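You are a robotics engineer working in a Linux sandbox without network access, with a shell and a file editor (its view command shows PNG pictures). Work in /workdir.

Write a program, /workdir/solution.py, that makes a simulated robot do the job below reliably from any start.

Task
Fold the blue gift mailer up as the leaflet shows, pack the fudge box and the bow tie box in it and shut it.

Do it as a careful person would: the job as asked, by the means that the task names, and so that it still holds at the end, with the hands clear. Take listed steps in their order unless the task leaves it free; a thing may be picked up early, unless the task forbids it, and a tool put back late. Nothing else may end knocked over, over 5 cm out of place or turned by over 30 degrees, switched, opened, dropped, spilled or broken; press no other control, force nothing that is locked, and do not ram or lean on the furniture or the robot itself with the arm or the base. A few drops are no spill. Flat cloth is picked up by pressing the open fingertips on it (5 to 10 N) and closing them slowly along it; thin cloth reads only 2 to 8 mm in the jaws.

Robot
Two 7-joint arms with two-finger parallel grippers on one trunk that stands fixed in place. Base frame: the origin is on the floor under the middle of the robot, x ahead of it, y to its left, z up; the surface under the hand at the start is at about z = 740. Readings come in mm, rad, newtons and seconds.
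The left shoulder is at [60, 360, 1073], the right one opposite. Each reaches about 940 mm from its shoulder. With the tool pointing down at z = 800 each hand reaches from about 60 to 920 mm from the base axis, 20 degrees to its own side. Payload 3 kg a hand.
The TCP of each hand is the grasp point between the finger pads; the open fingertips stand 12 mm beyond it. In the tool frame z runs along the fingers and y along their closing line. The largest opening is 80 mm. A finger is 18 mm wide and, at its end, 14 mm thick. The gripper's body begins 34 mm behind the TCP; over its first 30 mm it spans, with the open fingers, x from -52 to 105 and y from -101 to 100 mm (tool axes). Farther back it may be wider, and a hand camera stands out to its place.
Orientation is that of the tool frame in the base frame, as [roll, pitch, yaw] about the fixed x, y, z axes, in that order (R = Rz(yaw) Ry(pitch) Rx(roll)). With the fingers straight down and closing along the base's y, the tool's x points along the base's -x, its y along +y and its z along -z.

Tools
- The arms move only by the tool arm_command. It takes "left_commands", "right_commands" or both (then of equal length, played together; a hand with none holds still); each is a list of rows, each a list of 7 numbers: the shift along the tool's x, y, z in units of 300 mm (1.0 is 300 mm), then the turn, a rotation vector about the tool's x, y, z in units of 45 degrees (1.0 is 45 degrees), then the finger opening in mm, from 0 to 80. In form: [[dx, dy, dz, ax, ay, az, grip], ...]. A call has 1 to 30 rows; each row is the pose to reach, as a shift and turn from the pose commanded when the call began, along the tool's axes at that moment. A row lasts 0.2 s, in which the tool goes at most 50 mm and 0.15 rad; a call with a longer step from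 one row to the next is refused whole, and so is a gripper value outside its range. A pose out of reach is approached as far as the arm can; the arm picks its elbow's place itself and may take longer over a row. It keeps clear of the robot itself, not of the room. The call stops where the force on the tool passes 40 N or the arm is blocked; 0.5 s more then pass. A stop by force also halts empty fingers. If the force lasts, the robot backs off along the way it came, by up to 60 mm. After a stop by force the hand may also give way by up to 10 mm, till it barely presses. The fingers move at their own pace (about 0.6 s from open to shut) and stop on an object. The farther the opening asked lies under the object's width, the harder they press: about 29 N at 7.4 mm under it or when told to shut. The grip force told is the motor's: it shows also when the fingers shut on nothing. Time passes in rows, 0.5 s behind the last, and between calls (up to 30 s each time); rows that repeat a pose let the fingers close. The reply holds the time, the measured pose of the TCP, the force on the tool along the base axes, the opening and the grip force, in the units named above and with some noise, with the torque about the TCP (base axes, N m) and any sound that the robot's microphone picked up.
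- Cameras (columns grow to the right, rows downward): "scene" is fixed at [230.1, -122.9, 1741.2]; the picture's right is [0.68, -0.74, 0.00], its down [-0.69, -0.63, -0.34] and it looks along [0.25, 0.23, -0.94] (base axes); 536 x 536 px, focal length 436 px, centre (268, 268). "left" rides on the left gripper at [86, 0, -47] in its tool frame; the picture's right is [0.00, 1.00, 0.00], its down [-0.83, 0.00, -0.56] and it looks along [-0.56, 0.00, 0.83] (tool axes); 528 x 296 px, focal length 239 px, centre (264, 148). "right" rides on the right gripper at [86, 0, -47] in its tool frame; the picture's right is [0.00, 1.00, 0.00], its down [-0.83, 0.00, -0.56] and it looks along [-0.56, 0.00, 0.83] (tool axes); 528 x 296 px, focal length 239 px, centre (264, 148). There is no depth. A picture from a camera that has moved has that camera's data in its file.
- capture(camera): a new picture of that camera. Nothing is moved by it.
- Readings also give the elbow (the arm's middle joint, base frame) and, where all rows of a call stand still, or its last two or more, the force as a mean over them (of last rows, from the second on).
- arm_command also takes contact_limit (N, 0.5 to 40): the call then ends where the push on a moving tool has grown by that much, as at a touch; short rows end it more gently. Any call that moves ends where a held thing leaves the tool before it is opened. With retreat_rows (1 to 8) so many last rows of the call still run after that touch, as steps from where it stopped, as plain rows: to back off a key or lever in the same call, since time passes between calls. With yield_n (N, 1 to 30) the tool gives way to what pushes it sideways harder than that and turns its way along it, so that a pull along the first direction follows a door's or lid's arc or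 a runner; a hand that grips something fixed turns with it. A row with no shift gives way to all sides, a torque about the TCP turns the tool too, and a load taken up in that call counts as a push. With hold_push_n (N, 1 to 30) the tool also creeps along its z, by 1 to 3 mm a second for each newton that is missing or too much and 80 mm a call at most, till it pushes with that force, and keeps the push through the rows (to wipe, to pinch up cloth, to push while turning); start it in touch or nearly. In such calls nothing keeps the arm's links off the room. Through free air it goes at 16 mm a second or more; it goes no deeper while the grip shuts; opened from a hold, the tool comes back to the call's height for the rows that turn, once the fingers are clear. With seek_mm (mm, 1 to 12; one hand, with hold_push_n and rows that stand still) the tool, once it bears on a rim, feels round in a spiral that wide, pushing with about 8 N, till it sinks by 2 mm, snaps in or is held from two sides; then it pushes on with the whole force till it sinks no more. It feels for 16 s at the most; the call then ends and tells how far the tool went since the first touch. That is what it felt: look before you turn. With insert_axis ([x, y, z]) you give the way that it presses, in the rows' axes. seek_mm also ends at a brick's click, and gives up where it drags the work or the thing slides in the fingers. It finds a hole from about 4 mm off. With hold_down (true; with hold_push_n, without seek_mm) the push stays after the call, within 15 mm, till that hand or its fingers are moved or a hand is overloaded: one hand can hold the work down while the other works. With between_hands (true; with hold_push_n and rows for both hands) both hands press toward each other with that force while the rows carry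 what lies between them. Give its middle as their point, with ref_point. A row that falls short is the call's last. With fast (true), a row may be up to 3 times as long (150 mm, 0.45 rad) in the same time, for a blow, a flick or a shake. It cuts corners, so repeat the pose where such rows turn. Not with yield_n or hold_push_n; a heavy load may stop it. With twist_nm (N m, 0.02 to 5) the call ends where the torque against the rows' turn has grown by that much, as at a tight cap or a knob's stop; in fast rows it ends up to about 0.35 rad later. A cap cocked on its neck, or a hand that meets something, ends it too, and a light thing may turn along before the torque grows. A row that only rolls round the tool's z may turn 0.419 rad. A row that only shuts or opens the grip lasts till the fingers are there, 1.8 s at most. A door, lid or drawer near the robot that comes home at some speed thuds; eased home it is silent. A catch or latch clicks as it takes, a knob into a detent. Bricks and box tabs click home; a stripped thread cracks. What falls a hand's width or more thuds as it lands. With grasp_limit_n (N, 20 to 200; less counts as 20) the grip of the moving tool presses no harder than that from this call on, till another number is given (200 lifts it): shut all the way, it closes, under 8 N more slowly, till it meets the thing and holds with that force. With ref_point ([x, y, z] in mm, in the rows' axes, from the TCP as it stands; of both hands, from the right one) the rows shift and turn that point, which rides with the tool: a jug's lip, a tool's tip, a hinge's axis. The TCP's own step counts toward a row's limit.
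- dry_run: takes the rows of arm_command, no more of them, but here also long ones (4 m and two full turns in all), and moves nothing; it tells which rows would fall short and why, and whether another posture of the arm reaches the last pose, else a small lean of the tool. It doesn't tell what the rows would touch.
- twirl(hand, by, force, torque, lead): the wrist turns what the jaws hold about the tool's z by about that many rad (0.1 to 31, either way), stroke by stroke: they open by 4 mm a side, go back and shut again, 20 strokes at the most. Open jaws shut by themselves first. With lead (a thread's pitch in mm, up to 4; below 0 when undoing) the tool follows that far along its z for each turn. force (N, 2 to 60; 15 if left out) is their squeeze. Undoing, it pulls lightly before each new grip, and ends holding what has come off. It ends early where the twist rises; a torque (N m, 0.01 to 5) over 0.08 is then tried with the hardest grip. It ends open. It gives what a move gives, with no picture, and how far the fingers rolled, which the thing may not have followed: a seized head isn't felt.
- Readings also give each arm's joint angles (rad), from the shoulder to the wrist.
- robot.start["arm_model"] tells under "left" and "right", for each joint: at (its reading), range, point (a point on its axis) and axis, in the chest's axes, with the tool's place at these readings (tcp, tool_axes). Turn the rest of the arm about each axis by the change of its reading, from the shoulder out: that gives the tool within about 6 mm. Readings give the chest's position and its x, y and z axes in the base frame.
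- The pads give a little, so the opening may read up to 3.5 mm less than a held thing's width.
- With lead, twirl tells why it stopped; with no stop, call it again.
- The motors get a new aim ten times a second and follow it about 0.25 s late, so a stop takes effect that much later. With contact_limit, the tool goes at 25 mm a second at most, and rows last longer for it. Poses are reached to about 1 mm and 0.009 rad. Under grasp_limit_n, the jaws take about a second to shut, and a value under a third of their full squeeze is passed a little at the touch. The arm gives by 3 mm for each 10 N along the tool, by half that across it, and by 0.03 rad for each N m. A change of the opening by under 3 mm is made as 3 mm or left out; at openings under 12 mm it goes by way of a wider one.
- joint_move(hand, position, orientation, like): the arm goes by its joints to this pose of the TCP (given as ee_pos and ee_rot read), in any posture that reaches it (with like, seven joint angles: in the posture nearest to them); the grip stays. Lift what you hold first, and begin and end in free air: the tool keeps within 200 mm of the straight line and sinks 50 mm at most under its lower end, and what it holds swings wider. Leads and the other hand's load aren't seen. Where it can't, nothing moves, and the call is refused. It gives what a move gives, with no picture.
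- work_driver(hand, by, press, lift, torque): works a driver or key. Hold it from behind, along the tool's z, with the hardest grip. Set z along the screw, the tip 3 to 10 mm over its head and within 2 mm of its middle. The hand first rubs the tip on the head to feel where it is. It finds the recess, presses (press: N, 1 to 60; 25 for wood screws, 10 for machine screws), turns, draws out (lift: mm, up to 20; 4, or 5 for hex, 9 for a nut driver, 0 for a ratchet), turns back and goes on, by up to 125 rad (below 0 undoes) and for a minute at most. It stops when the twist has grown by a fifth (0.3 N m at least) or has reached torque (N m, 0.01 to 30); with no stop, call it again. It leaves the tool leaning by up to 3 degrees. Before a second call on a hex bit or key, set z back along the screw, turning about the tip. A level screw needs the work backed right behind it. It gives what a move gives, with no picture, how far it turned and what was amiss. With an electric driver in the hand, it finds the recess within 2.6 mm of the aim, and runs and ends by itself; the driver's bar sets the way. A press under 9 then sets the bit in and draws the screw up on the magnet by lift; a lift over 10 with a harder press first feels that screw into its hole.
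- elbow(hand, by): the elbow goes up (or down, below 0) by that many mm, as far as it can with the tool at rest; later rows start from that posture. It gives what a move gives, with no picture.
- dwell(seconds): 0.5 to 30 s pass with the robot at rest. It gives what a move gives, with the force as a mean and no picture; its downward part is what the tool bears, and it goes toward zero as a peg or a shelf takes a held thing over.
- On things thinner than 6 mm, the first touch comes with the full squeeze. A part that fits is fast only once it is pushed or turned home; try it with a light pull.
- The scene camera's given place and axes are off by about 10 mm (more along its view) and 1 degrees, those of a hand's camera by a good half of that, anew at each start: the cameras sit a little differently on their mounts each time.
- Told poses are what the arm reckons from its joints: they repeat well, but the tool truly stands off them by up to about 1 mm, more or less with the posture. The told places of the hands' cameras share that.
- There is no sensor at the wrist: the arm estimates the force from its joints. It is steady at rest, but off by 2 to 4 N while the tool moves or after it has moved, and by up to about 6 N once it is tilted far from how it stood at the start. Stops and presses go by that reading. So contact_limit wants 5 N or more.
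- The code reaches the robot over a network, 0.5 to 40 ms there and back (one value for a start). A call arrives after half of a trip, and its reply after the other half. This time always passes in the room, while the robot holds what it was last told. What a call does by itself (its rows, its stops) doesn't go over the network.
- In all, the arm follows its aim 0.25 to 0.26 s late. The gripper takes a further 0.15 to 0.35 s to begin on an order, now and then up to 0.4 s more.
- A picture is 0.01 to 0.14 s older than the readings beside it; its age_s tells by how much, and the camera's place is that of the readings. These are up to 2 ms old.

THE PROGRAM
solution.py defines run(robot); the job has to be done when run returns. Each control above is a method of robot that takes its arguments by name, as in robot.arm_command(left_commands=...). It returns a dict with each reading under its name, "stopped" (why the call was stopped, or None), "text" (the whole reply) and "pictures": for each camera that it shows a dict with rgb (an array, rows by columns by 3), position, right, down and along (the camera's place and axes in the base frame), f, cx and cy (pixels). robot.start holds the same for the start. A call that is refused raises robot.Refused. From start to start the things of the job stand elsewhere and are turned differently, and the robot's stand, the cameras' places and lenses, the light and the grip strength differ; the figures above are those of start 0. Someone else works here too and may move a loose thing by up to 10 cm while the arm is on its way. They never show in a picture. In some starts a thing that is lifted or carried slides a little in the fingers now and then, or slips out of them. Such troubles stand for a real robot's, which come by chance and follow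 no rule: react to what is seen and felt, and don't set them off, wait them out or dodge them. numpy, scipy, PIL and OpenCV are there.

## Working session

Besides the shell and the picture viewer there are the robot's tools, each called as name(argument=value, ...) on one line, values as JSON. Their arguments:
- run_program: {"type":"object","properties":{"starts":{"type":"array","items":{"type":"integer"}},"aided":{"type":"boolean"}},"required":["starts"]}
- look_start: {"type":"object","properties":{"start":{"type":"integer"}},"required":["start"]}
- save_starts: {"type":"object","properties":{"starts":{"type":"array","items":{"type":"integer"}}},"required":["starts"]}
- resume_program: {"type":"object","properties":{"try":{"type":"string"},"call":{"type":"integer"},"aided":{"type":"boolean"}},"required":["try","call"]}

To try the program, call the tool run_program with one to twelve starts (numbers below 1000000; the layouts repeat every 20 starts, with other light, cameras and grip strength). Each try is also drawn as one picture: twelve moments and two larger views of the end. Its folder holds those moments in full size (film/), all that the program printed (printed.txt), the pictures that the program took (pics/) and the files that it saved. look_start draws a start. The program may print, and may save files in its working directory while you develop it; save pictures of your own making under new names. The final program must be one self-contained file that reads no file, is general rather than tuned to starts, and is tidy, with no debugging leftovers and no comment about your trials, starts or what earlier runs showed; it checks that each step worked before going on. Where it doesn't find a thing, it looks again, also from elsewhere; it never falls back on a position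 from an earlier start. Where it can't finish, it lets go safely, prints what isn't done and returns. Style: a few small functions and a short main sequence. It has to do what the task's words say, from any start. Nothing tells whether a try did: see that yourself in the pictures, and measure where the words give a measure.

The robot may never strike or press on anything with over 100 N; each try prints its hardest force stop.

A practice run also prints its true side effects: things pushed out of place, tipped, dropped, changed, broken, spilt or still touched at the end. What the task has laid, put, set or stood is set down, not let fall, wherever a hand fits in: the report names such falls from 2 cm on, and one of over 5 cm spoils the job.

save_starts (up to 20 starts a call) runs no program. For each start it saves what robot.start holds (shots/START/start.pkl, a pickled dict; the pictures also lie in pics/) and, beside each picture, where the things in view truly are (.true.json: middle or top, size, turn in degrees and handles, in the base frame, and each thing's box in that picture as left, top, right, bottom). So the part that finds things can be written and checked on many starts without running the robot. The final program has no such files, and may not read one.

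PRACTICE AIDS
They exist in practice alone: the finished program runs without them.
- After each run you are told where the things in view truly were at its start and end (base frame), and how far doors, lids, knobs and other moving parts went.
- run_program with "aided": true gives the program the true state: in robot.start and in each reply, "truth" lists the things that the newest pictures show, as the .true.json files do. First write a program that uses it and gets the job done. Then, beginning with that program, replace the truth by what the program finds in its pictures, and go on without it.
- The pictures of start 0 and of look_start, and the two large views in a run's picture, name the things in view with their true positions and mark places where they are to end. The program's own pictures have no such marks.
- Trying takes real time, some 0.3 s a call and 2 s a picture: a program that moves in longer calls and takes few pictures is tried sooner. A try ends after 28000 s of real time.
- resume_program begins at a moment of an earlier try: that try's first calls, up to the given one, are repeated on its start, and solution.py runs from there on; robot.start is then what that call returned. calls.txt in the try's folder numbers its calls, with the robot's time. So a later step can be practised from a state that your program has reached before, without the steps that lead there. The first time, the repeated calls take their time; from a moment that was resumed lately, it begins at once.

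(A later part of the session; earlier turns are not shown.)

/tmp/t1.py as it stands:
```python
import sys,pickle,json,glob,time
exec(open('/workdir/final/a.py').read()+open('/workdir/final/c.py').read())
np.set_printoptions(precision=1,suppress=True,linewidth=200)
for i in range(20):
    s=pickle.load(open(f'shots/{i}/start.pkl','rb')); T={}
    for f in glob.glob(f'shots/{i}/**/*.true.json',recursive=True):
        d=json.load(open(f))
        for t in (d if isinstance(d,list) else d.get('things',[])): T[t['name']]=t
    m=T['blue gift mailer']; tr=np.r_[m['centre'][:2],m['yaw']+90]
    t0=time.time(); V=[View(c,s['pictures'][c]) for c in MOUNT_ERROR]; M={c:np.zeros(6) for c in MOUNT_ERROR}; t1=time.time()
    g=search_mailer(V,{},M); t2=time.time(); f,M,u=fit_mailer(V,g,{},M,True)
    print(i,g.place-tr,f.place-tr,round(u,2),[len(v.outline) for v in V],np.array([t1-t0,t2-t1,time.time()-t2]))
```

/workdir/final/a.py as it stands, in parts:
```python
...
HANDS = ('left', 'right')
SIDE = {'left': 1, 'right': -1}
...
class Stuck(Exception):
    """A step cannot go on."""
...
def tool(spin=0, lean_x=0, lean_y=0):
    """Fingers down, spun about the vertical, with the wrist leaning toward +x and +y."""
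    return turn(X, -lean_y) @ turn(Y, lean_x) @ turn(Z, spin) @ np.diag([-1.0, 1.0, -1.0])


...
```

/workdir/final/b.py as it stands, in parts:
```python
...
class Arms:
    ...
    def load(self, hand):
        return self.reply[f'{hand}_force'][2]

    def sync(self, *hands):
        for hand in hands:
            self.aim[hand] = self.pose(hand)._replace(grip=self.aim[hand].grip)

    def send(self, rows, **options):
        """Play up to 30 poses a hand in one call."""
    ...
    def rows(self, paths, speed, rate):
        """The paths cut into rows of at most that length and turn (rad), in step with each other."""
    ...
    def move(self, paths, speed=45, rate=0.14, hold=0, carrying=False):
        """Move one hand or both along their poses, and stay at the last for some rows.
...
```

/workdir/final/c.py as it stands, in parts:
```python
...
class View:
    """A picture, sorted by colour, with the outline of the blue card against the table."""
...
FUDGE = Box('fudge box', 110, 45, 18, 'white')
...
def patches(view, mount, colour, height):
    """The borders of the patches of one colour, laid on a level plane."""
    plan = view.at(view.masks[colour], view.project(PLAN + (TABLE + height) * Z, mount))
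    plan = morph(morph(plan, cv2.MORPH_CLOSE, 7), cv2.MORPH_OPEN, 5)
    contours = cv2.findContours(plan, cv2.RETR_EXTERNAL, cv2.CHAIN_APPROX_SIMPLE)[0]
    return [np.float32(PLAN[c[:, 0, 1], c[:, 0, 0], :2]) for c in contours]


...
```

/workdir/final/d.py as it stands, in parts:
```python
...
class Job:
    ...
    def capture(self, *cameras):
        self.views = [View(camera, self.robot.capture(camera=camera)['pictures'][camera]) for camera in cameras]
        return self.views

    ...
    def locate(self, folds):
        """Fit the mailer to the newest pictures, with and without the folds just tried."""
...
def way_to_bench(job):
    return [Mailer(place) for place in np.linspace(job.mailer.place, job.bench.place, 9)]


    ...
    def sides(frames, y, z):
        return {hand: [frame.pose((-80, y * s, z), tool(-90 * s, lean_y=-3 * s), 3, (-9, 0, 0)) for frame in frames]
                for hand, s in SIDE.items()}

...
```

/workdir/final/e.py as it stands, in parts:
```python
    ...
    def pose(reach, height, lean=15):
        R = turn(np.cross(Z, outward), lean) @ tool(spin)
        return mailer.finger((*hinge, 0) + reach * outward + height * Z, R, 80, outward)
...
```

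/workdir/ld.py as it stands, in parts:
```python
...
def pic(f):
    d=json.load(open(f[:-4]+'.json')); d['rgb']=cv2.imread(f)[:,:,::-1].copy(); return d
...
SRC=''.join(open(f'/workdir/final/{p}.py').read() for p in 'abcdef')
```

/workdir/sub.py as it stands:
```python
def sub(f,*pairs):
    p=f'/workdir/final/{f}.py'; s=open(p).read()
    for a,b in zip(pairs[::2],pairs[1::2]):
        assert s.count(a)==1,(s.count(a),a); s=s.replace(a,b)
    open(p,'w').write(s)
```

```bash
cd /workdir && cat final/dev.py build.py lg.py sub.py ld.py
```

```text
# ---- development tail
import pickle, sys
_L = open('log.txt', 'w'); _T = {}; _N = [0]
def L(*a): print(*a, file=_L, flush=True)
_NAMES = {'front wall': 'front', 'back wall': 'back', 'lid': 'lid', 'tuck flap': 'flap'}
for _s in HANDS:
    _NAMES.update({f'{_s} {a}': f'{_s} {b}' for a, b in (('front ear',) * 2, ('back ear',) * 2, ('lid wing', 'wing'), ('outer wall', 'wall'), ('wall top', 'rim'), ('inner wall', 'liner'))})
def _sh(n): w = n.split(); return n[:2] if len(w) == 1 else w[0][0].upper() + (w[1][0] + 'e' if len(w) == 3 else w[1][:2])
class _R:
    def __init__(s, r): s.r = r; s.start = r.start; s.Refused = r.Refused; s.n = CALL0
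    def __getattr__(s, k):
        def f(**kw):
            out = getattr(s.r, k)(**kw); s.n += 1
            if k == 'capture': _T.update({t['name'].replace('blue gift mailer ', ''): t for t in out.get('truth', [])})
            else:
                fr = sys._getframe(1); who = []
                while fr and fr.f_code.co_name not in ('carry_out', 'run'):
                    if fr.f_code.co_name not in ('send', 'move', 'go'): who.append(f'{fr.f_code.co_name}:{fr.f_lineno}')
                    fr = fr.f_back
                L('  #', s.n, '<'.join(who[:3]), ' '.join(f"{h[0]}{np.round(out[h + '_force']).astype(int).tolist()}w{out[h + '_width']:.1f}g{out[h + '_grasp_force']:.0f}z{out[h + '_ee_pos'][2] - 752:.1f}" for h in HANDS), out.get('heard') or '', (out['stopped'] or '')[:90])
                if PEEK and any(w.split(':')[0] in PEEK for w in who):
                    _T.clear(); [s.capture(camera=c) for c in PEEK_CAMS]; L('  peek', _truth())
            return out
        return f
def _truth():
    m = _T.get('blue gift mailer')
    return (f"{m['centre'][:2]} {m['yaw'] + 90:.0f} t{m['tilt']} " if m else '') + ' '.join(f"{_sh(_NAMES[n])}={t['now']:.0f}" for n, t in sorted(_T.items()) if 'now' in t and abs(t['now']) > 1.5)
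_cap, _loc, _fit, _carry = Job.capture, Job.locate, fit_mailer, carry_out
_U = []
def fit_mailer(*a, **k): r = _fit(*a, **k); _U.append(round(float(r[2]), 2)); return r
def _capture(s, *c): _T.clear(); return _cap(s, *c)
def _locate(s, folds):
    prior = (s.mailer.place, dict(s.mailer.angles)); _U.clear(); ok = _loc(s, folds); m = _T.get('blue gift mailer'); A = s.mailer.angles
    if m: L(' look', s.robot.n, _U, 'err', np.round(s.mailer.place - np.r_[m['centre'][:2], m['yaw'] + 90], 1).tolist(), _truth(), '| off:', ' '.join(f"{_sh(_NAMES[n])}{A[_NAMES[n]] - t['now']:+.0f}" for n, t in sorted(_T.items()) if 'now' in t and abs(A[_NAMES[n]] - t['now']) > 3))
    else: L(' look', s.robot.n, _U, np.round(s.mailer.place, 1).tolist(), ' '.join(f'{_sh(n)}={a:.0f}' for n, a in A.items() if abs(a - prior[1][n]) > 2.5 or n in folds))
    pickle.dump(dict(pics={v.camera: v.picture for v in s.views} if KEEP else None, prior=prior, folds=folds, truth=dict(_T), mounts=s.mounts, place=s.mailer.place, angles=A, bench=s.bench and s.bench.place, models=s.arms.models), open(f'look{s.robot.n:04d}.pkl', 'wb'))
    return ok
Job.capture, Job.locate = _capture, _locate
_clear = clear_hands
class _End(BaseException): pass
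def clear_hands(job):
    L('TROUBLE', str(sys.exc_info()[1])[:200]); job.capture('scene', 'left', 'right'); L('  ', _truth())
    if HALT: raise _End()
    _clear(job)
_worked = worked
def worked(job, step):
    ok = _worked(job, step); L('STEP', STEPS.index(step), step.name, 'ok' if ok else 'FAILED', 'call', job.robot.n, 't', round(job.arms.reply['clock']))
    if HALT and not ok: print('failed', step.name); raise _End()
    return ok
def run(robot):
    robot = _R(robot)
    if STATE:
        robot.start = dict(robot.dwell(seconds=.5), arm_model=STATE['models'])
    job = Job(robot)
    try:
        if STATE:
            job.mounts = {k: np.array(v) for k, v in STATE['mounts'].items()}; job.mailer = Mailer(STATE['place'], STATE['angles']); job.bench = Frame(*STATE['bench'])
            if EXP:
                def peek(*c): _T.clear(); [robot.capture(camera=k) for k in c or ('scene', 'left', 'right')]; L(' look', robot.n, _truth())
                exec(EXP, dict(globals(), job=job, arms=job.arms, peek=peek)); return
            job.look()
        else:
            job.survey(); job.bench = choose_bench(job); L('survey', _U, 'bench', job.bench.place.round(), {k: v.round(1).tolist() for k, v in job.mounts.items()}); job.locate({})
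        for step in STEPS[FIRST:LAST]: _carry(job, step)
        print('done')
    except _End: pass
    except (Stuck, robot.Refused) as why:
        print('Stopped:', why); L('STOPPED', why)
        if not HALT: _clear(job)
"""build.py [key=value ...] : FIRST LAST HALT KEEP PEEK PEEK_CAMS FROM=run:call ; 'final' builds without the tail"""
import sys,pickle,glob,numpy as np,py_compile
src=''.join(open(f'/workdir/final/{p}.py').read() for p in 'abcdef')
if 'final' not in sys.argv:
    o=dict(FIRST=0,LAST=99,HALT=1,KEEP=1,PEEK=(),PEEK_CAMS=('scene',),STATE=None,CALL0=0,EXP='')
    for a in sys.argv[1:]:
        k,v=a.split('=')
        if k=='FROM':
            r,c=v.split(':'); d=pickle.load(open(glob.glob(f'/workdir/runs/{r}*/look{int(c):04d}.pkl')[0],'rb')); o['CALL0']=int(c)
            o['STATE']=dict(mounts={k:v.tolist() for k,v in d['mounts'].items()},place=d['place'].tolist(),angles={k:float(v) for k,v in d['angles'].items()},bench=d['bench'].tolist(),models=d['models'])
        elif k=='EXP': o[k]=open(v).read()
        else: o[k]=tuple(v.split(',')) if k.startswith('PEEK') else int(v)
    src+='\n'+'; '.join(f'{k}={v!r}' for k,v in o.items())+open('/workdir/final/dev.py').read()
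open('/workdir/solution.py','w').write(src); py_compile.compile('/workdir/solution.py',doraise=True)
"""lg.py run... : compact summary; lg.py run -v a b : calls a..b"""
import sys,glob,re
a=sys.argv[1:]
if '-v' in a:
    lo,hi=map(int,a[2:4])
    for l in open(glob.glob(f'/workdir/runs/{a[0]}*/log.txt')[0]):
        m=re.match(r'\s+(?:#|look) (\d+)',l)
        if m: n=int(m[1])
        if 'n' in dir() and lo<=n<=hi: print(re.sub(r', ',',',l.strip())[:230])
    sys.exit()
for r in a:
  for f in sorted(glob.glob(f'/workdir/runs/{r}*/log.txt')):
    T=open(f).read(); E=[list(map(float,x.split(','))) for x in re.findall(r'err \[(.*?)\]',T)]
    st=re.findall(r'STEP (\d+) .* (ok|FAILED) call (\d+)',T); U=[min(map(float,x.split(','))) for x in re.findall(r'look \d+ \[(.*?)\]',T)]
    print(f.split('/')[-2],'bench',*re.findall(r'bench (\[.*?\])',T),' '.join(f"{s}{'!' if o!='ok' else ''}:{c}" for s,o,c in st),'| err',[(min(e[i] for e in E),max(e[i] for e in E)) for i in range(3)] if E else '','misfit',max(U or [0]))
    L=T.splitlines()
    for i,l in enumerate(L):
        if l.startswith(('TROUBLE','STOPPED')): print('   ',L[i-1].strip()[:150],'\n   ',l[:150],'\n   ',L[i+1].strip()[:200] if i+1<len(L) and '#' not in L[i+1] else '')
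        if 'FAILED' in l: print('   ',L[i-1].strip()[:260])
def sub(f,*pairs):
    p=f'/workdir/final/{f}.py'; s=open(p).read()
    for a,b in zip(pairs[::2],pairs[1::2]):
        assert s.count(a)==1,(s.count(a),a); s=s.replace(a,b)
    open(p,'w').write(s)
import json,glob,pickle,cv2,numpy as np
np.set_printoptions(precision=2,suppress=True,linewidth=200)
def pic(f):
    d=json.load(open(f[:-4]+'.json')); d['rgb']=cv2.imread(f)[:,:,::-1].copy(); return d
def start(i):
    s=pickle.load(open(f'/workdir/shots/{i}/start.pkl','rb')); T={}
    for f in glob.glob(f'/workdir/shots/{i}/**/*.true.json',recursive=True):
        d=json.load(open(f))
        for t in (d if isinstance(d,list) else d.get('things',[])): T[t['name']]=t
    return s,T
SRC=''.join(open(f'/workdir/final/{p}.py').read() for p in 'abcdef')
## Context 4
try 035: far holder can't hold the floor down in roll, and system compliance ~1.3mm/N => overshoot 5 too small. -> holder on FLOOR, overshoot ~9.
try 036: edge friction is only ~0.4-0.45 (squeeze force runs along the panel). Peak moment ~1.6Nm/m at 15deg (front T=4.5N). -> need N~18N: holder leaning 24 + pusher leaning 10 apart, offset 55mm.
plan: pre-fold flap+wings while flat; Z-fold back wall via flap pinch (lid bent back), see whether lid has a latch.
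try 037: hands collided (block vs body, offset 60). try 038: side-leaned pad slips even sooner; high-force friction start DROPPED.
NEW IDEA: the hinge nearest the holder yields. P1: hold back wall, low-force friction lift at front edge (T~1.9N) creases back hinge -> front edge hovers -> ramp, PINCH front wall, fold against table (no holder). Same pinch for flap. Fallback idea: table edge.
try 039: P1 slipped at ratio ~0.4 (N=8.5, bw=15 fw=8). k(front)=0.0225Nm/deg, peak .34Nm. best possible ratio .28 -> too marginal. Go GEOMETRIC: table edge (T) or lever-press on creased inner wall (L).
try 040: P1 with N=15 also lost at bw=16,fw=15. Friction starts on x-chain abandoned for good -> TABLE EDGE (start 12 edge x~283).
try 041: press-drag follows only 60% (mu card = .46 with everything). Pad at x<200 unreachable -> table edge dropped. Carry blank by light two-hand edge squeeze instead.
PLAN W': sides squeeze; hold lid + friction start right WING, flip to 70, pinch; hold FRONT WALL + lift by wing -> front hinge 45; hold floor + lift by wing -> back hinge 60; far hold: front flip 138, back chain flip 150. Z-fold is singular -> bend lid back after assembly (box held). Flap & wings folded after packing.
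```

```bash
cd /workdir && python3 lg.py 092_start23 -v 54 100 | cut -c1-200 | head -60; grep -i "stopped\|force" runs/092_start26/log.txt | head; ls runs/092_start23 runs/092_start23/pics | head -40
```

```text
# 54 overlook:500<look:538 l[0,0,-1]w80.0g0z254.9 r[-2,-1,0]w80.0g0z254.4
look 57 [0.02] err [1.6,0.7,-0.2] [424.0,-82.0] 14 t0  | off:
STEP 0 lay the blank straight FAILED call 57 t 69
# 58 posture:288<stage:558<make_room:726 l[-1,0,0]w80.0g0z209.6 r[-1,0,-1]w80.0g0z255.2
# 59 posture:290<stage:558<make_room:726 l[0,1,0]w80.0g0z210.4 r[-1,-1,-1]w80.0g0z255.2
# 60 posture:288<stage:558<make_room:726 l[-1,1,-1]w80.0g0z210.4 r[-1,-1,0]w80.0g0z210.0
# 61 posture:290<stage:558<make_room:726 l[0,0,-1]w80.0g0z210.3 r[0,0,0]w80.0g0z209.7
# 62 find:552<set_aside:682<make_room:728 l[0,0,0]w80.0g0z270.1 r[-1,-2,-1]w80.0g0z209.9
# 65 find:552<set_aside:682<make_room:728 l[0,1,0]w80.0g0z270.2 r[-1,-1,0]w80.0g0z270.2
# 68 slide_blank:705<make_room:730 l[0,0,-1]w2.1g0z129.8 r[-1,-1,-1]w2.1g0z130.7
look 71 [0.02] err [0.0,0.1,-0.3] [424.0,-82.0] 14 t0  | off:
# 72 slide_blank:709<make_room:730 l[0,1,1]w2.1g0z11.9 r[-1,-2,0]w2.1g0z12.4
# 73 slide_blank:711<make_room:730 l[1,3,3]w2.3g1z1.5 r[-1,-2,0]w2.1g0z0.6
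# 74 slide_blank:712<make_room:730 l[-1,2,3]w2.1g0z1.4 r[-1,-1,-1]w2.1g0z1.0  stopped in row 3 (left hand): the force on the tool passed its limit at 46 N (the readings
TROUBLE stopped in row 3 (left hand): the force on the tool passed its limit at 46 N (the readings are from after the stop); the commanded pose is now the measured one
[424.0,-82.0] 14 t0
# 78 shift:261<let_go:302<clear_hands:1178 l[0,0,0]w2.1g0z1.5 r[0,-1,-1]w2.1g0z4.0
# 79 grip:265<let_go:304<clear_hands:1178 l[0,0,-1]w2.1g0z1.5 r[0,-1,-1]w16.9g0z4.0
# 80 shift:261<let_go:305<clear_hands:1178 l[0,0,0]w2.1g0z1.5 r[-1,-2,-1]w16.9g0z16.2
# 81 shift:261<let_go:306<clear_hands:1178 l[0,0,-1]w2.1g0z1.4 r[-1,-1,-1]w16.9g0z125.8
# 82 posture:288<stage:558<clear_hands:1180 l[0,1,-2]w2.1g0z1.5 r[0,-1,-1]w16.9g0z210.1
# 83 posture:290<stage:558<clear_hands:1180 l[0,1,-1]w2.1g0z1.5 r[-1,-1,-1]w16.9g0z210.1
# 84 shift:261<let_go:302<clear_hands:1178 l[0,1,-2]w2.1g0z4.6 r[-1,-1,-1]w16.9g0z210.2
# 85 grip:265<let_go:304<clear_hands:1178 l[0,1,-2]w16.9g0z4.6 r[-1,-1,-1]w16.9g0z210.2
# 86 shift:261<let_go:305<clear_hands:1178 l[-1,1,-2]w16.9g0z16.5 r[-1,-1,-1]w16.9g0z210.2
# 87 shift:261<let_go:306<clear_hands:1178 l[-1,1,-1]w16.9g0z126.2 r[-1,-1,-1]w16.9g0z210.2
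# 88 posture:288<stage:558<clear_hands:1180 l[-2,1,-1]w16.9g0z209.5 r[-1,-1,-1]w16.9g0z210.1
# 89 posture:290<stage:558<clear_hands:1180 l[-1,0,-1]w16.9g0z210.6 r[-1,-1,0]w16.9g0z210.2
# 90 overlook:500<look:538 l[-1,1,0]w80.0g0z254.7 r[-1,-1,-1]w79.6g0z254.6
look 93 [0.02] err [1.4,0.8,-0.2] [424.0,-82.0] 14 t0  | off:
STEP 0 lay the blank straight FAILED call 93 t 108
# 94 posture:288<stage:558<make_room:726 l[0,0,-1]w80.0g0z208.7 r[0,-1,-1]w79.6g0z254.6
# 95 posture:290<stage:558<make_room:726 l[-1,0,1]w80.0g0z209.6 r[-1,-1,-1]w79.6g0z254.6
# 96 posture:288<stage:558<make_room:726 l[0,0,0]w80.0g0z209.6 r[-2,0,0]w79.6g0z209.5
# 97 posture:290<stage:558<make_room:726 l[0,0,0]w80.0g0z209.6 r[0,0,0]w79.6g0z209.6
# 98 find:552<set_aside:682<make_room:728 l[0,1,-1]w80.0g0z269.7 r[0,0,-2]w79.6g0z210.0
  # 29 lower:649<set_aside:692<make_room:728 l[0, 0, 0]w79.9g0z269.9 r[0, 2, -2]w43.4g15z6.3  stopped in row 3 (right hand): the force on the tool passed its limit at 40 N (the reading
runs/092_start23:
calls.txt
film
film.png
log.txt
look0010.pkl
look0032.pkl
look0036.pkl
look0057.pkl
look0071.pkl
look0093.pkl
look0107.pkl
look0129.pkl
look0143.pkl
look0165.pkl
pics
printed.txt
solution.py

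runs/092_start23/pics:
000_left.json
000_left.png
000_right.json
000_right.png
000_scene.json
000_scene.png
002_left.json
002_left.png
003_right.json
003_right.png
006_left.json
006_left.png
007_right.json
007_right.png
009_left.json
009_left.png
010_right.json
010_right.png
011_scene.json
011_scene.png
```

```bash
cd /workdir && grep -n "slide_blank:71" runs/092_start23/log.txt | cut -c1-190; grep -n "^ *29\b" runs/092_start26/calls.txt | cut -c1-400; python3 lg.py 092_start26 -v 22 31; head -c 600 runs/092_start23/calls.txt; ls runs/092_start23/pics | sed -n '40,100p' | grep png | tr '\n' ' '
```

```text
25:  # 38 slide_blank:711<make_room:730 l[0, 0, 0]w3.2g0z1.6 r[-1, -1, 0]w2.3g0z0.9  stopped in row 4 (left hand): the force on the tool passed its limit at 44 N (the readings
52:  # 73 slide_blank:711<make_room:730 l[1, 3, 3]w2.3g1z1.5 r[-1, -2, 0]w2.1g0z0.6  
53:  # 74 slide_blank:712<make_room:730 l[-1, 2, 3]w2.1g0z1.4 r[-1, -1, -1]w2.1g0z1.0  stopped in row 3 (left hand): the force on the tool passed its limit at 46 N (the readings
80:  # 109 slide_blank:711<make_room:730 l[-1, 1, 2]w2.1g0z1.3 r[0, 0, 0]w3.4g0z0.9  
81:  # 110 slide_blank:712<make_room:730 l[-1, 1, 0]w2.3g0z1.3 r[-2, -1, -1]w3.4g0z1.0  stopped in row 3 (left hand): the force on the tool passed its limit at 43 N (the readings
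108:  # 145 slide_blank:711<make_room:730 l[-1, 3, 2]w3.6g0z1.2 r[-1, -2, 2]w4.0g0z0.8  
109:  # 146 slide_blank:712<make_room:730 l[0, 1, 0]w3.4g0z1.5 r[-1, -1, -1]w4.0g0z0.8  stopped in row 3 (left hand): the force on the tool passed its limit at 46 N (the readings
29:29 41.8 s arm_command
# 24 approach:257<pick_up:671<set_aside:688 l[0,0,0]w79.9g0z269.9 r[-1,0,0]w79.9g0z27.2
# 25 lower:649<pick_up:672<set_aside:688 l[0,0,0]w79.9g0z270.0 r[0,0,-2]w79.9g0z6.3
# 26 grip:265<pick_up:674<set_aside:688 l[0,0,0]w79.9g0z269.9 r[0,-1,-2]w43.4g14z6.2
# 27 shift:261<pick_up:676<set_aside:688 l[0,0,0]w79.9g0z270.0 r[0,-1,-4]w43.4g15z20.5
# 28 set_aside:691<make_room:728 l[0,0,0]w79.9g0z269.9 r[0,2,-3]w43.4g15z19.6
# 29 lower:649<set_aside:692<make_room:728 l[0,0,0]w79.9g0z269.9 r[0,2,-2]w43.4g15z6.3  stopped in row 3 (right hand): the force on the tool passed its limit at 40 N (the reading
# 30 grip:265<set_aside:693<make_room:728 l[0,0,0]w79.9g0z270.0 r[0,2,-1]w79.9g0z6.3
# 31 shift:261<set_aside:694<make_room:728 l[0,0,0]w79.9g0z269.9 r[1,0,-3]w79.9g0z156.1
1 3.4 s arm_command
2 3.4 s capture
3 3.5 s capture
4 6.8 s arm_command
5 6.8 s capture
6 6.9 s capture
7 9.1 s arm_command
8 9.1 s capture
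9 9.2 s capture
10 9.3 s capture
11 12.9 s arm_command
12 17.6 s joint_move
13 18.5 s arm_command
14 22.9 s joint_move
15 24.2 s arm_command
16 24.2 s capture
17 24.5 s capture
18 26.5 s arm_command
19 26.5 s capture
20 26.7 s capture
21 28.3 s arm_command
22 29.8 s arm_command
23 32.2 s arm_command
24 33.1 s arm_command
25 35.0 s arm_command
26 36.1 s arm_command
27 37.8 s arm_command
28 39.1 s arm_command
29 41.2 s arm_command
30 41.2 s capture
31 41.5 s041_right.png 044_scene.png 045_left.png 046_right.png 063_scene.png 064_left.png 065_right.png 072_scene.png 073_left.png 075_scene.png 076_right.png 078_scene.png 079_left.png 080_right.png 084_scene.png 085_left.png 086_right.png 103_scene.png 104_left.png 105_right.png 112_scene.png 113_left.png 115_scene.png 116_right.png 118_scene.png 119_left.png 120_right.png 124_scene.png 125_left.png 126_right.png 142_scene.png 
```

```bash
cd /workdir && python3 mont.py /tmp/m.png 2 1.4 0 runs/092_start23/pics/084_scene.png runs/092_start23/pics/085_left.png && cat mont.py
```

```text
import sys
from PIL import Image
# usage: mont.py out cols scale rot files...
out,cols,sc,rot=sys.argv[1],int(sys.argv[2]),float(sys.argv[3]),int(sys.argv[4])
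ims=[Image.open(f).convert('RGB').rotate(rot) for f in sys.argv[5:]]
ims=[i.resize((int(i.width*sc),int(i.height*sc)),Image.LANCZOS) for i in ims]
w=max(i.width for i in ims);h=max(i.height for i in ims)
W=Image.new('RGB',(w*cols,h*((len(ims)+cols-1)//cols)))
for k,i in enumerate(ims): W.paste(i,(w*(k%cols),h*(k//cols)))
W.save(out)
```

View /tmp/m.png

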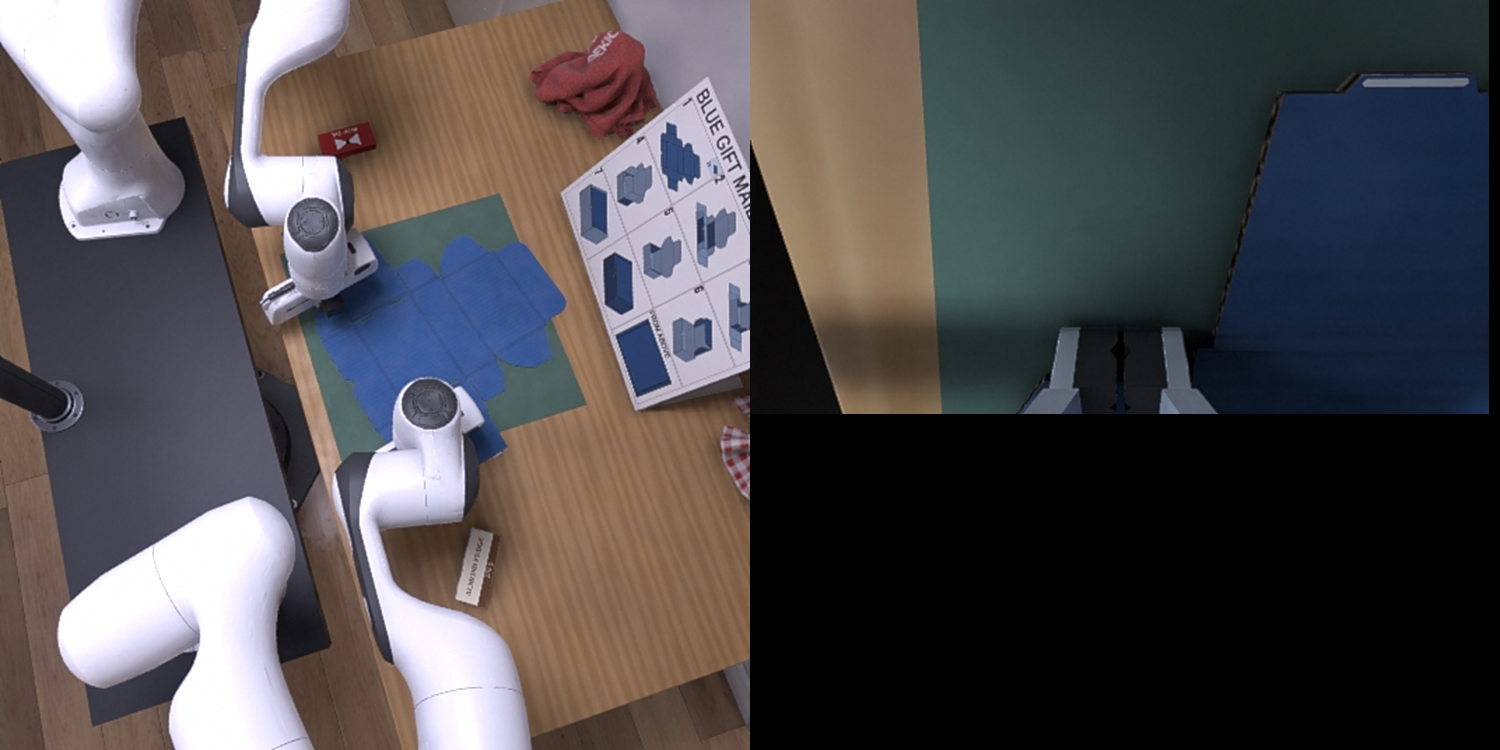

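```bash
cd /workdir && python3 - <<'E'
from sub import sub
sub('d','''    def sides(frames, y, z):
        return {hand: [frame.pose((-80, y * s, z), tool(-90 * s, lean_y=-3 * s), 3, (-9, 0, 0)) for frame in frames]
                for hand, s in SIDE.items()}

    start = job.mailer
    job.arms.move(sides([start], 152, 130), hold=1)
    job.capture('scene', *HANDS)
    if not job.locate({}) or np.abs(job.mailer.place - start.place).max() > 5:
        raise Stuck('the mailer has moved')
    job.arms.move(sides([start], 152, 12), speed=25)
    job.arms.sync(*HANDS)
    job.arms.move(sides([start], 152, 0), speed=3)
    job.arms.move(sides([start], 137.3, 0), speed=2.5)
    job.arms.move(sides([start], 137.3, 3), speed=2)
    job.arms.move(sides(way_to_bench(job), 137.3, 3), speed=8, rate=0.04)
    job.arms.move(sides([job.bench], 137.3, 1), speed=2)
    job.arms.move(sides([job.bench], 150, 2), speed=3)
    job.arms.move(sides([job.bench], 155, 120))
''','''    arms, start, table = job.arms, job.mailer, dict.fromkeys(HANDS, 0.0)

    def both(frames, y, z, **pace):
        arms.move({hand: [frame.pose((-80, y * s, table[hand] + z), tool(-90 * s, lean_y=-3 * s), 3, (-9, 0, 0))
                          for frame in frames] for hand, s in SIDE.items()}, **pace)

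    both([start], 152, 130, hold=1)
    job.capture('scene', *HANDS)
    if not job.locate({}) or np.abs(job.mailer.place - start.place).max() > 5:
        raise Stuck('the mailer has moved')
    both([start], 152, 12, speed=25)
    arms.sync(*HANDS)
    both([start], 152, 3, speed=3)
    both([start], 152, 0, speed=0.5)
    table.update({hand: arms.pose(hand).p[2] - arms.aim[hand].p[2] for hand in HANDS})
    both([start], 152, 0.4)
    both([start], 137.3, 0.4, speed=2.5)
    both([start], 137.3, 2.5, speed=2)
    both(way_to_bench(job), 137.3, 2.5, speed=8, rate=0.04)
    both([job.bench], 137.3, 1.5)
    both([job.bench], 150, 1.5, speed=3)
    both([job.bench], 155, 120)
''',
'''    job.arms.send(job.arms.rows({hand: [pose]}, 5, 0.14), contact_limit=8)
''','''    speed = max((job.arms.aim[hand].p[2] - pose.p[2]) / 25, 1.5)
    job.arms.send(job.arms.rows({hand: [pose]}, speed, 0.14), contact_limit=8)
''')
E
python3 build.py FROM=092_start23:57 LAST=1
```

```text
(no output)
```

resume_program(try="092_start23", call=57, aided=true)

```text
start 23: the program ran to its end; ended at 103 s after 33 calls; force stops 0; side effects: none; picture: runs/093_start23/film.png
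truly, at the start (base frame, mm): blue gift mailer middle [424.0, -82.0, 741.0], turned -76.0 degrees; fudge box middle [415.0, -450.0, 749.0], turned 57.0 degrees; blue gift mailer inside top [428.0, -81.0, 743.0], turned -76.0 degrees; bow tie box middle [388.0, 256.0, 749.0], turned 179.0 degrees; blue gift mailer right inner wall middle [470.0, -270.0, 741.0], turned to 0.0 degrees (shut 90.0, open 0.0); blue gift mailer right wall top middle [462.0, -237.0, 741.0], turned to 0.0 degrees (shut 90.0, open 0.0); blue gift mailer left outer wall middle [394.0, 39.0, 741.0], turned to -0.0 degrees (shut 90.0, open 0.0); blue gift mailer left wall top middle [386.0, 73.0, 741.0], turned to 0.0 degrees (shut 90.0, open 0.0); blue gift mailer left inner wall middle [377.0, 106.0, 741.0], turned to 0.0 degrees (shut 90.0, open 0.0); blue gift mailer left back ear middle [480.0, 50.0, 741.0], turned to 0.0 degrees (shut 90.0, open 0.0); blue gift mailer right outer wall middle [454.0, -203.0, 741.0], turned to -0.0 degrees (shut 90.0, open 0.0); blue gift mailer left front ear middle [312.0, 9.0, 741.0], turned to -0.0 degrees (shut 90.0, open 0.0); blue gift mailer right front ear middle [367.0, -214.0, 741.0], turned to -0.0 degrees (shut 90.0, open 0.0); blue gift mailer right back ear middle [536.0, -173.0, 741.0], turned to 0.0 degrees (shut 90.0, open 0.0); blue gift mailer back wall middle [509.0, -61.0, 741.0], turned to -0.0 degrees (shut 90.0, open 0.0); blue gift mailer left lid wing middle [568.0, 62.0, 741.0], turned to 0.0 degrees (shut 90.0, open 0.0)
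truly, at the end (base frame, mm): blue gift mailer middle [424.0, 0.0, 742.0], turned -90.0 degrees; fudge box middle [415.0, -450.0, 749.0], turned 57.0 degrees; blue gift mailer inside top [428.0, 0.0, 743.0], turned -90.0 degrees; bow tie box middle [441.0, 342.0, 749.0], turned 180.0 degrees; blue gift mailer right inner wall middle [424.0, -194.0, 742.0], turned to 0.0 degrees (shut 90.0, open 0.0); blue gift mailer left outer wall middle [423.0, 125.0, 742.0], turned to 0.0 degrees (shut 90.0, open 0.0); blue gift mailer right wall top middle [424.0, -160.0, 742.0], turned to 0.0 degrees (shut 90.0, open 0.0); blue gift mailer left wall top middle [423.0, 160.0, 742.0], turned to 0.0 degrees (shut 90.0, open 0.0); blue gift mailer left front ear middle [337.0, 115.0, 742.0], turned to 1.4 degrees (shut 90.0, open 0.0); blue gift mailer right outer wall middle [424.0, -125.0, 742.0], turned to 0.0 degrees (shut 90.0, open 0.0); blue gift mailer left back ear middle [510.0, 116.0, 742.0], turned to 0.0 degrees (shut 90.0, open 0.0); blue gift mailer left inner wall middle [423.0, 194.0, 742.0], turned to 0.0 degrees (shut 90.0, open 0.0); blue gift mailer front wall middle [336.0, 0.0, 742.0], turned to 0.1 degrees (shut 90.0, open 0.0); blue gift mailer back wall middle [512.0, 1.0, 742.0], turned to -0.0 degrees (shut 90.0, open 0.0); blue gift mailer right front ear middle [337.0, -115.0, 742.0], turned to 1.0 degrees (shut 90.0, open 0.0); blue gift mailer right back ear middle [511.0, -114.0, 742.0], turned to 0.0 degrees (shut 90.0, open 0.0)
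truly, parts that move: blue gift mailer right inner wall turns from 90 (shut) to 0 (open) degrees: 0 at the start, 0 to 0 on the way, 0 at the end; blue gift mailer right wall top turns from 90 (shut) to 0 (open) degrees: 0 at the start, 0 to 0 on the way, 0 at the end; blue gift mailer left outer wall turns from 90 (shut) to 0 (open) degrees: -0 at the start, -0 to -0 on the way, 0 at the end; blue gift mailer left wall top turns from 90 (shut) to 0 (open) degrees: 0 at the start, 0 to 0 on the way, 0 at the end; blue gift mailer left inner wall turns from 90 (shut) to 0 (open) degrees: 0 at the start, 0 to 0 on the way, 0 at the end; blue gift mailer left back ear turns from 90 (shut) to 0 (open) degrees: 0 at the start, 0 to 0 on the way, 0 at the end; blue gift mailer right outer wall turns from 90 (shut) to 0 (open) degrees: -0 at the start, -0 to -0 on the way, 0 at the end; blue gift mailer left front ear turns from 90 (shut) to 0 (open) degrees: -0 at the start, -0 to 2 on the way, 1.4 at the end
done
```

```bash
cd /workdir && python3 lg.py 093 -v 68 84 | cut -c1-130; python3 lg.py 092_start17 -v 516 545 | cut -c1-130; ls runs/092_start17/pics | grep png | tail -75 | tr '\n' ' '
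```

```text
# 70 find:552<set_aside:683<make_room:733 l[0,1,-2]w80.0g0z270.9 r[0,0,-1]w80.0g0z269.7
# 73 both:704<slide_blank:707<make_room:735 l[0,2,0]w3.4g0z130.6 r[-1,-2,0]w2.1g0z131.0
look 76 [0.02] err [-0.0,-0.6,-0.3] [426.0,-81.0] 14 t0  | off:
# 77 both:704<slide_blank:711<make_room:735 l[-1,0,1]w3.4g0z12.3 r[-1,-1,-1]w2.1g0z11.9
# 78 both:704<slide_blank:713<make_room:735 l[0,0,1]w3.4g0z4.2 r[0,0,0]w2.1g0z4.4
# 79 both:704<slide_blank:714<make_room:735 l[0,0,1]w3.4g0z1.2 r[0,0,0]w2.1g0z1.0
# 80 both:704<slide_blank:716<make_room:735 l[0,1,0]w3.4g0z2.2 r[0,-1,-1]w2.1g0z2.1
# 81 both:704<slide_blank:717<make_room:735 l[-4,15,4]w3.4g0z1.8 r[2,-14,3]w2.3g1z2.1
# 82 both:704<slide_blank:718<make_room:735 l[-3,16,0]w3.4g0z2.5 r[3,-14,1]w2.3g0z3.9
# 83 both:704<slide_blank:719<make_room:735 l[-1,13,0]w3.4g0z3.6 r[-1,-16,-1]w2.1g1z3.6
# 84 both:704<slide_blank:720<make_room:735 l[-1,13,0]w3.4g0z2.5 r[-1,-15,-2]w2.1g1z2.7
look 516 [0.01,0.49] err [2.4,0.8,-0.3] [535.0,-55.0] -10 t0 fr=89 Lfe=90 Lli=89 Lwi=85 Lwa=90 Lri=91 li=-70 Rli=91 Rwi=85 Rwa=90 
STEP 12 fold the flap ok call 516 t 826
# 517 posture:288<stage:558<pack:1074 l[1,2,-2]w79.8g0z209.7 r[0,0,0]w80.1g0z255.0
# 518 posture:290<stage:558<pack:1074 l[0,0,-1]w79.8g0z210.1 r[-1,0,0]w80.1g0z255.0
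# 519 posture:288<stage:558<pack:1074 l[0,1,-1]w79.8g0z209.4 r[1,0,0]w80.1g0z210.2
# 520 posture:290<stage:558<pack:1074 l[1,2,-1]w79.8g0z209.4 r[0,-1,-1]w80.1g0z209.8
# 521 find:552<pick_up:656<pack:1076 l[1,2,-2]w79.8g0z269.6 r[0,-2,1]w80.1g0z209.8
# 524 find:552<pick_up:656<pack:1076 l[0,1,-1]w79.8g0z270.0 r[0,1,0]w80.1g0z270.1
# 527 pick_up:664<pack:1076 l[1,1,-2]w79.8g0z270.0 r[-1,1,1]w80.1g0z139.8
# 530 find:552<pick_up:666<pack:1076 l[1,1,-2]w79.8g0z270.0 r[-1,1,1]w80.1g0z139.8
# 533 find:552<pick_up:666<pack:1076 l[1,1,0]w79.8g0z269.8 r[0,0,1]w80.1g0z269.7
# 536 pick_up:664<pack:1076 l[0,2,-1]w79.8g0z270.2 r[1,0,0]w80.1g0z140.2
# 539 find:552<pick_up:666<pack:1076 l[0,2,-2]w79.8g0z270.2 r[1,0,0]w80.1g0z140.1
# 542 find:552<pick_up:666<pack:1076 l[0,3,-1]w79.8g0z270.1 r[0,-1,-2]w80.1g0z270.1
# 545 pick_up:664<pack:1076 l[0,2,-1]w79.8g0z270.2 r[-1,1,0]w80.1g0z139.8
657_right.png 658_scene.png 659_left.png 660_right.png 672_scene.png 673_left.png 674_right.png 680_scene.png 681_left.png 683_scene.png 684_right.png 686_scene.png 687_right.png 689_scene.png 690_left.png 692_scene.png 693_right.png 695_scene.png 696_right.png 698_scene.png 699_left.png 701_scene.png 702_right.png 704_scene.png 705_right.png 707_scene.png 708_left.png 710_scene.png 711_right.png 713_scene.png 714_right.png 716_scene.png 717_left.png 719_scene.png 720_right.png 721_scene.png 722_left.png 723_right.png 735_scene.png 736_left.png 737_right.png 743_scene.png 744_left.png 746_scene.png 747_right.png 749_scene.png 750_right.png 752_scene.png 753_left.png 755_scene.png 756_right.png 758_scene.png 759_right.png 761_scene.png 762_left.png 764_scene.png 765_right.png 767_scene.png 768_right.png 770_scene.png 771_left.png 773_scene.png 774_right.png 776_scene.png 777_right.png 779_scene.png 780_left.png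 782_scene.png 783_right.png 784_scene.png 785_left.png 786_right.png 798_scene.png 799_left.png 800_right.png 
```

```bash
cd /workdir && cat > /tmp/t.py <<'E'
from ld import *
exec(SRC)
d=pickle.load(open('runs/092_start17/look0516.pkl','rb')); print(d['truth'].get('fudge box'))
out=[]
for f in ('684_right','687_right'):
    v=View('right',pic(f'runs/092_start17/pics/{f}.png')); box=FUDGE; m=d['mounts']
    for border in patches(v,m['right'],'white',13.5):
        c,size,yaw=cv2.minAreaRect(border)
        if max(size)>40: print(f,np.round(c),np.round(size))
    im=v.picture['rgb'].copy(); k=np.zeros_like(im)
    for n,c in dict(blue=(0,0,255),mat=(0,160,0),wood=(160,110,0),white=(255,255,255),red=(255,0,0)).items(): k[v.masks[n]]=c
    out.append(np.hstack([im,k]))
cv2.imwrite('/tmp/m.png',np.vstack(out)[:,:,::-1])
E
PYTHONPATH=. python3 /tmp/t.py
```

```text
Traceback (most recent call last):
  File "/tmp/t.py", line 1, in <module>
    from ld import *
  File "/workdir/ld.py", line 1, in <module>
    import json,glob,pickle,cv2,numpy as np
ModuleNotFoundError: No module named 'cv2'
```

View /tmp/m.png

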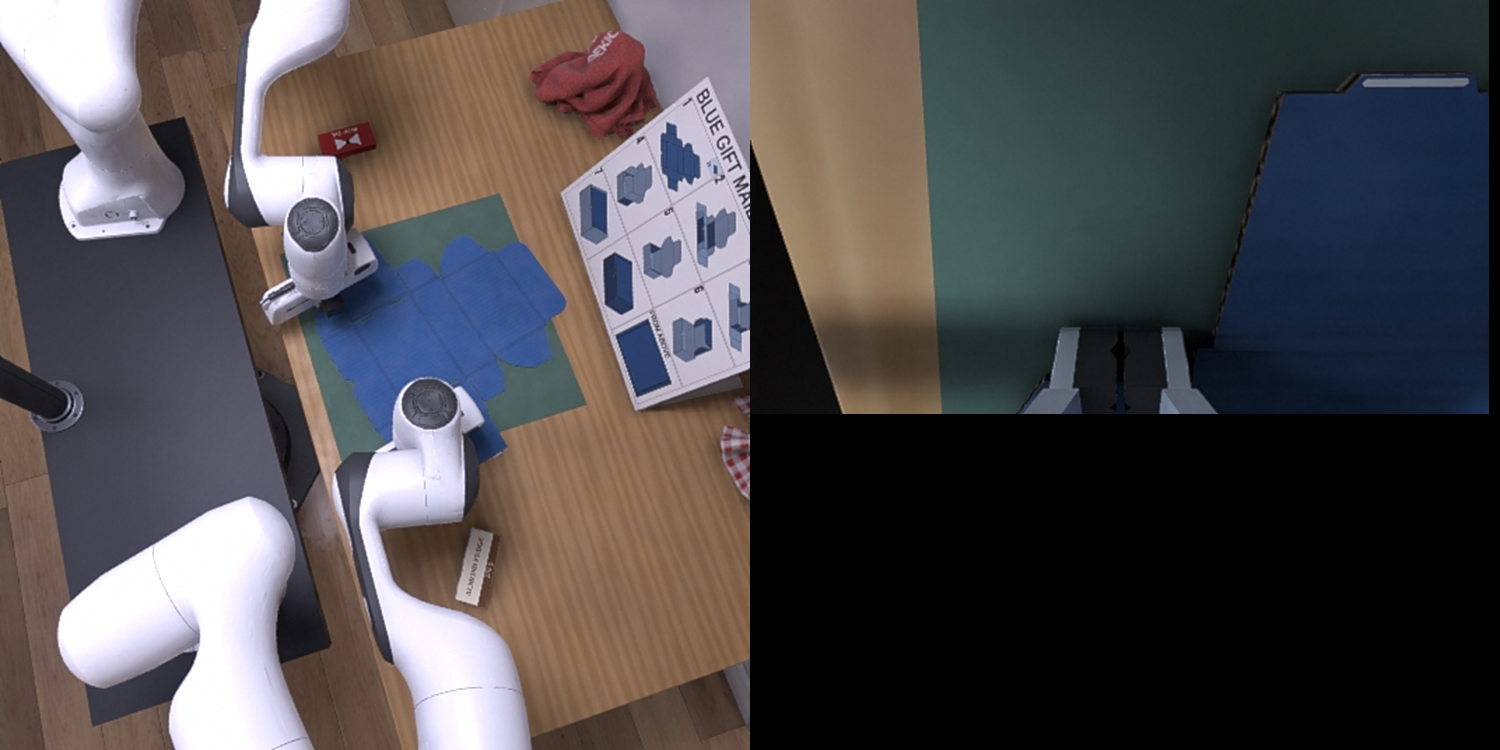

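```bash
cd /workdir && cp /tmp/t.py t1.py && python3 t1.py
```

```text
{'name': 'fudge box', 'centre': [540.0, -409.0, 749.0], 'size': [110.0, 45.0, 18.0], 'yaw': 180.0, 'tilt': 0, 'foot_top_z': [740.0, 758.0]}
684_right [737. -84.] [160. 212.]
684_right [ 692. -635.] [250.  90.]
684_right [ 539. -413.] [ 38. 118.]
684_right [ 388. -485.] [41. 79.]
684_right [ 377. -106.] [69. 29.]
687_right [ 779. -214.] [202.  95.]
687_right [ 542. -410.] [ 40. 110.]
687_right [ 651. -610.] [332. 140.]
```

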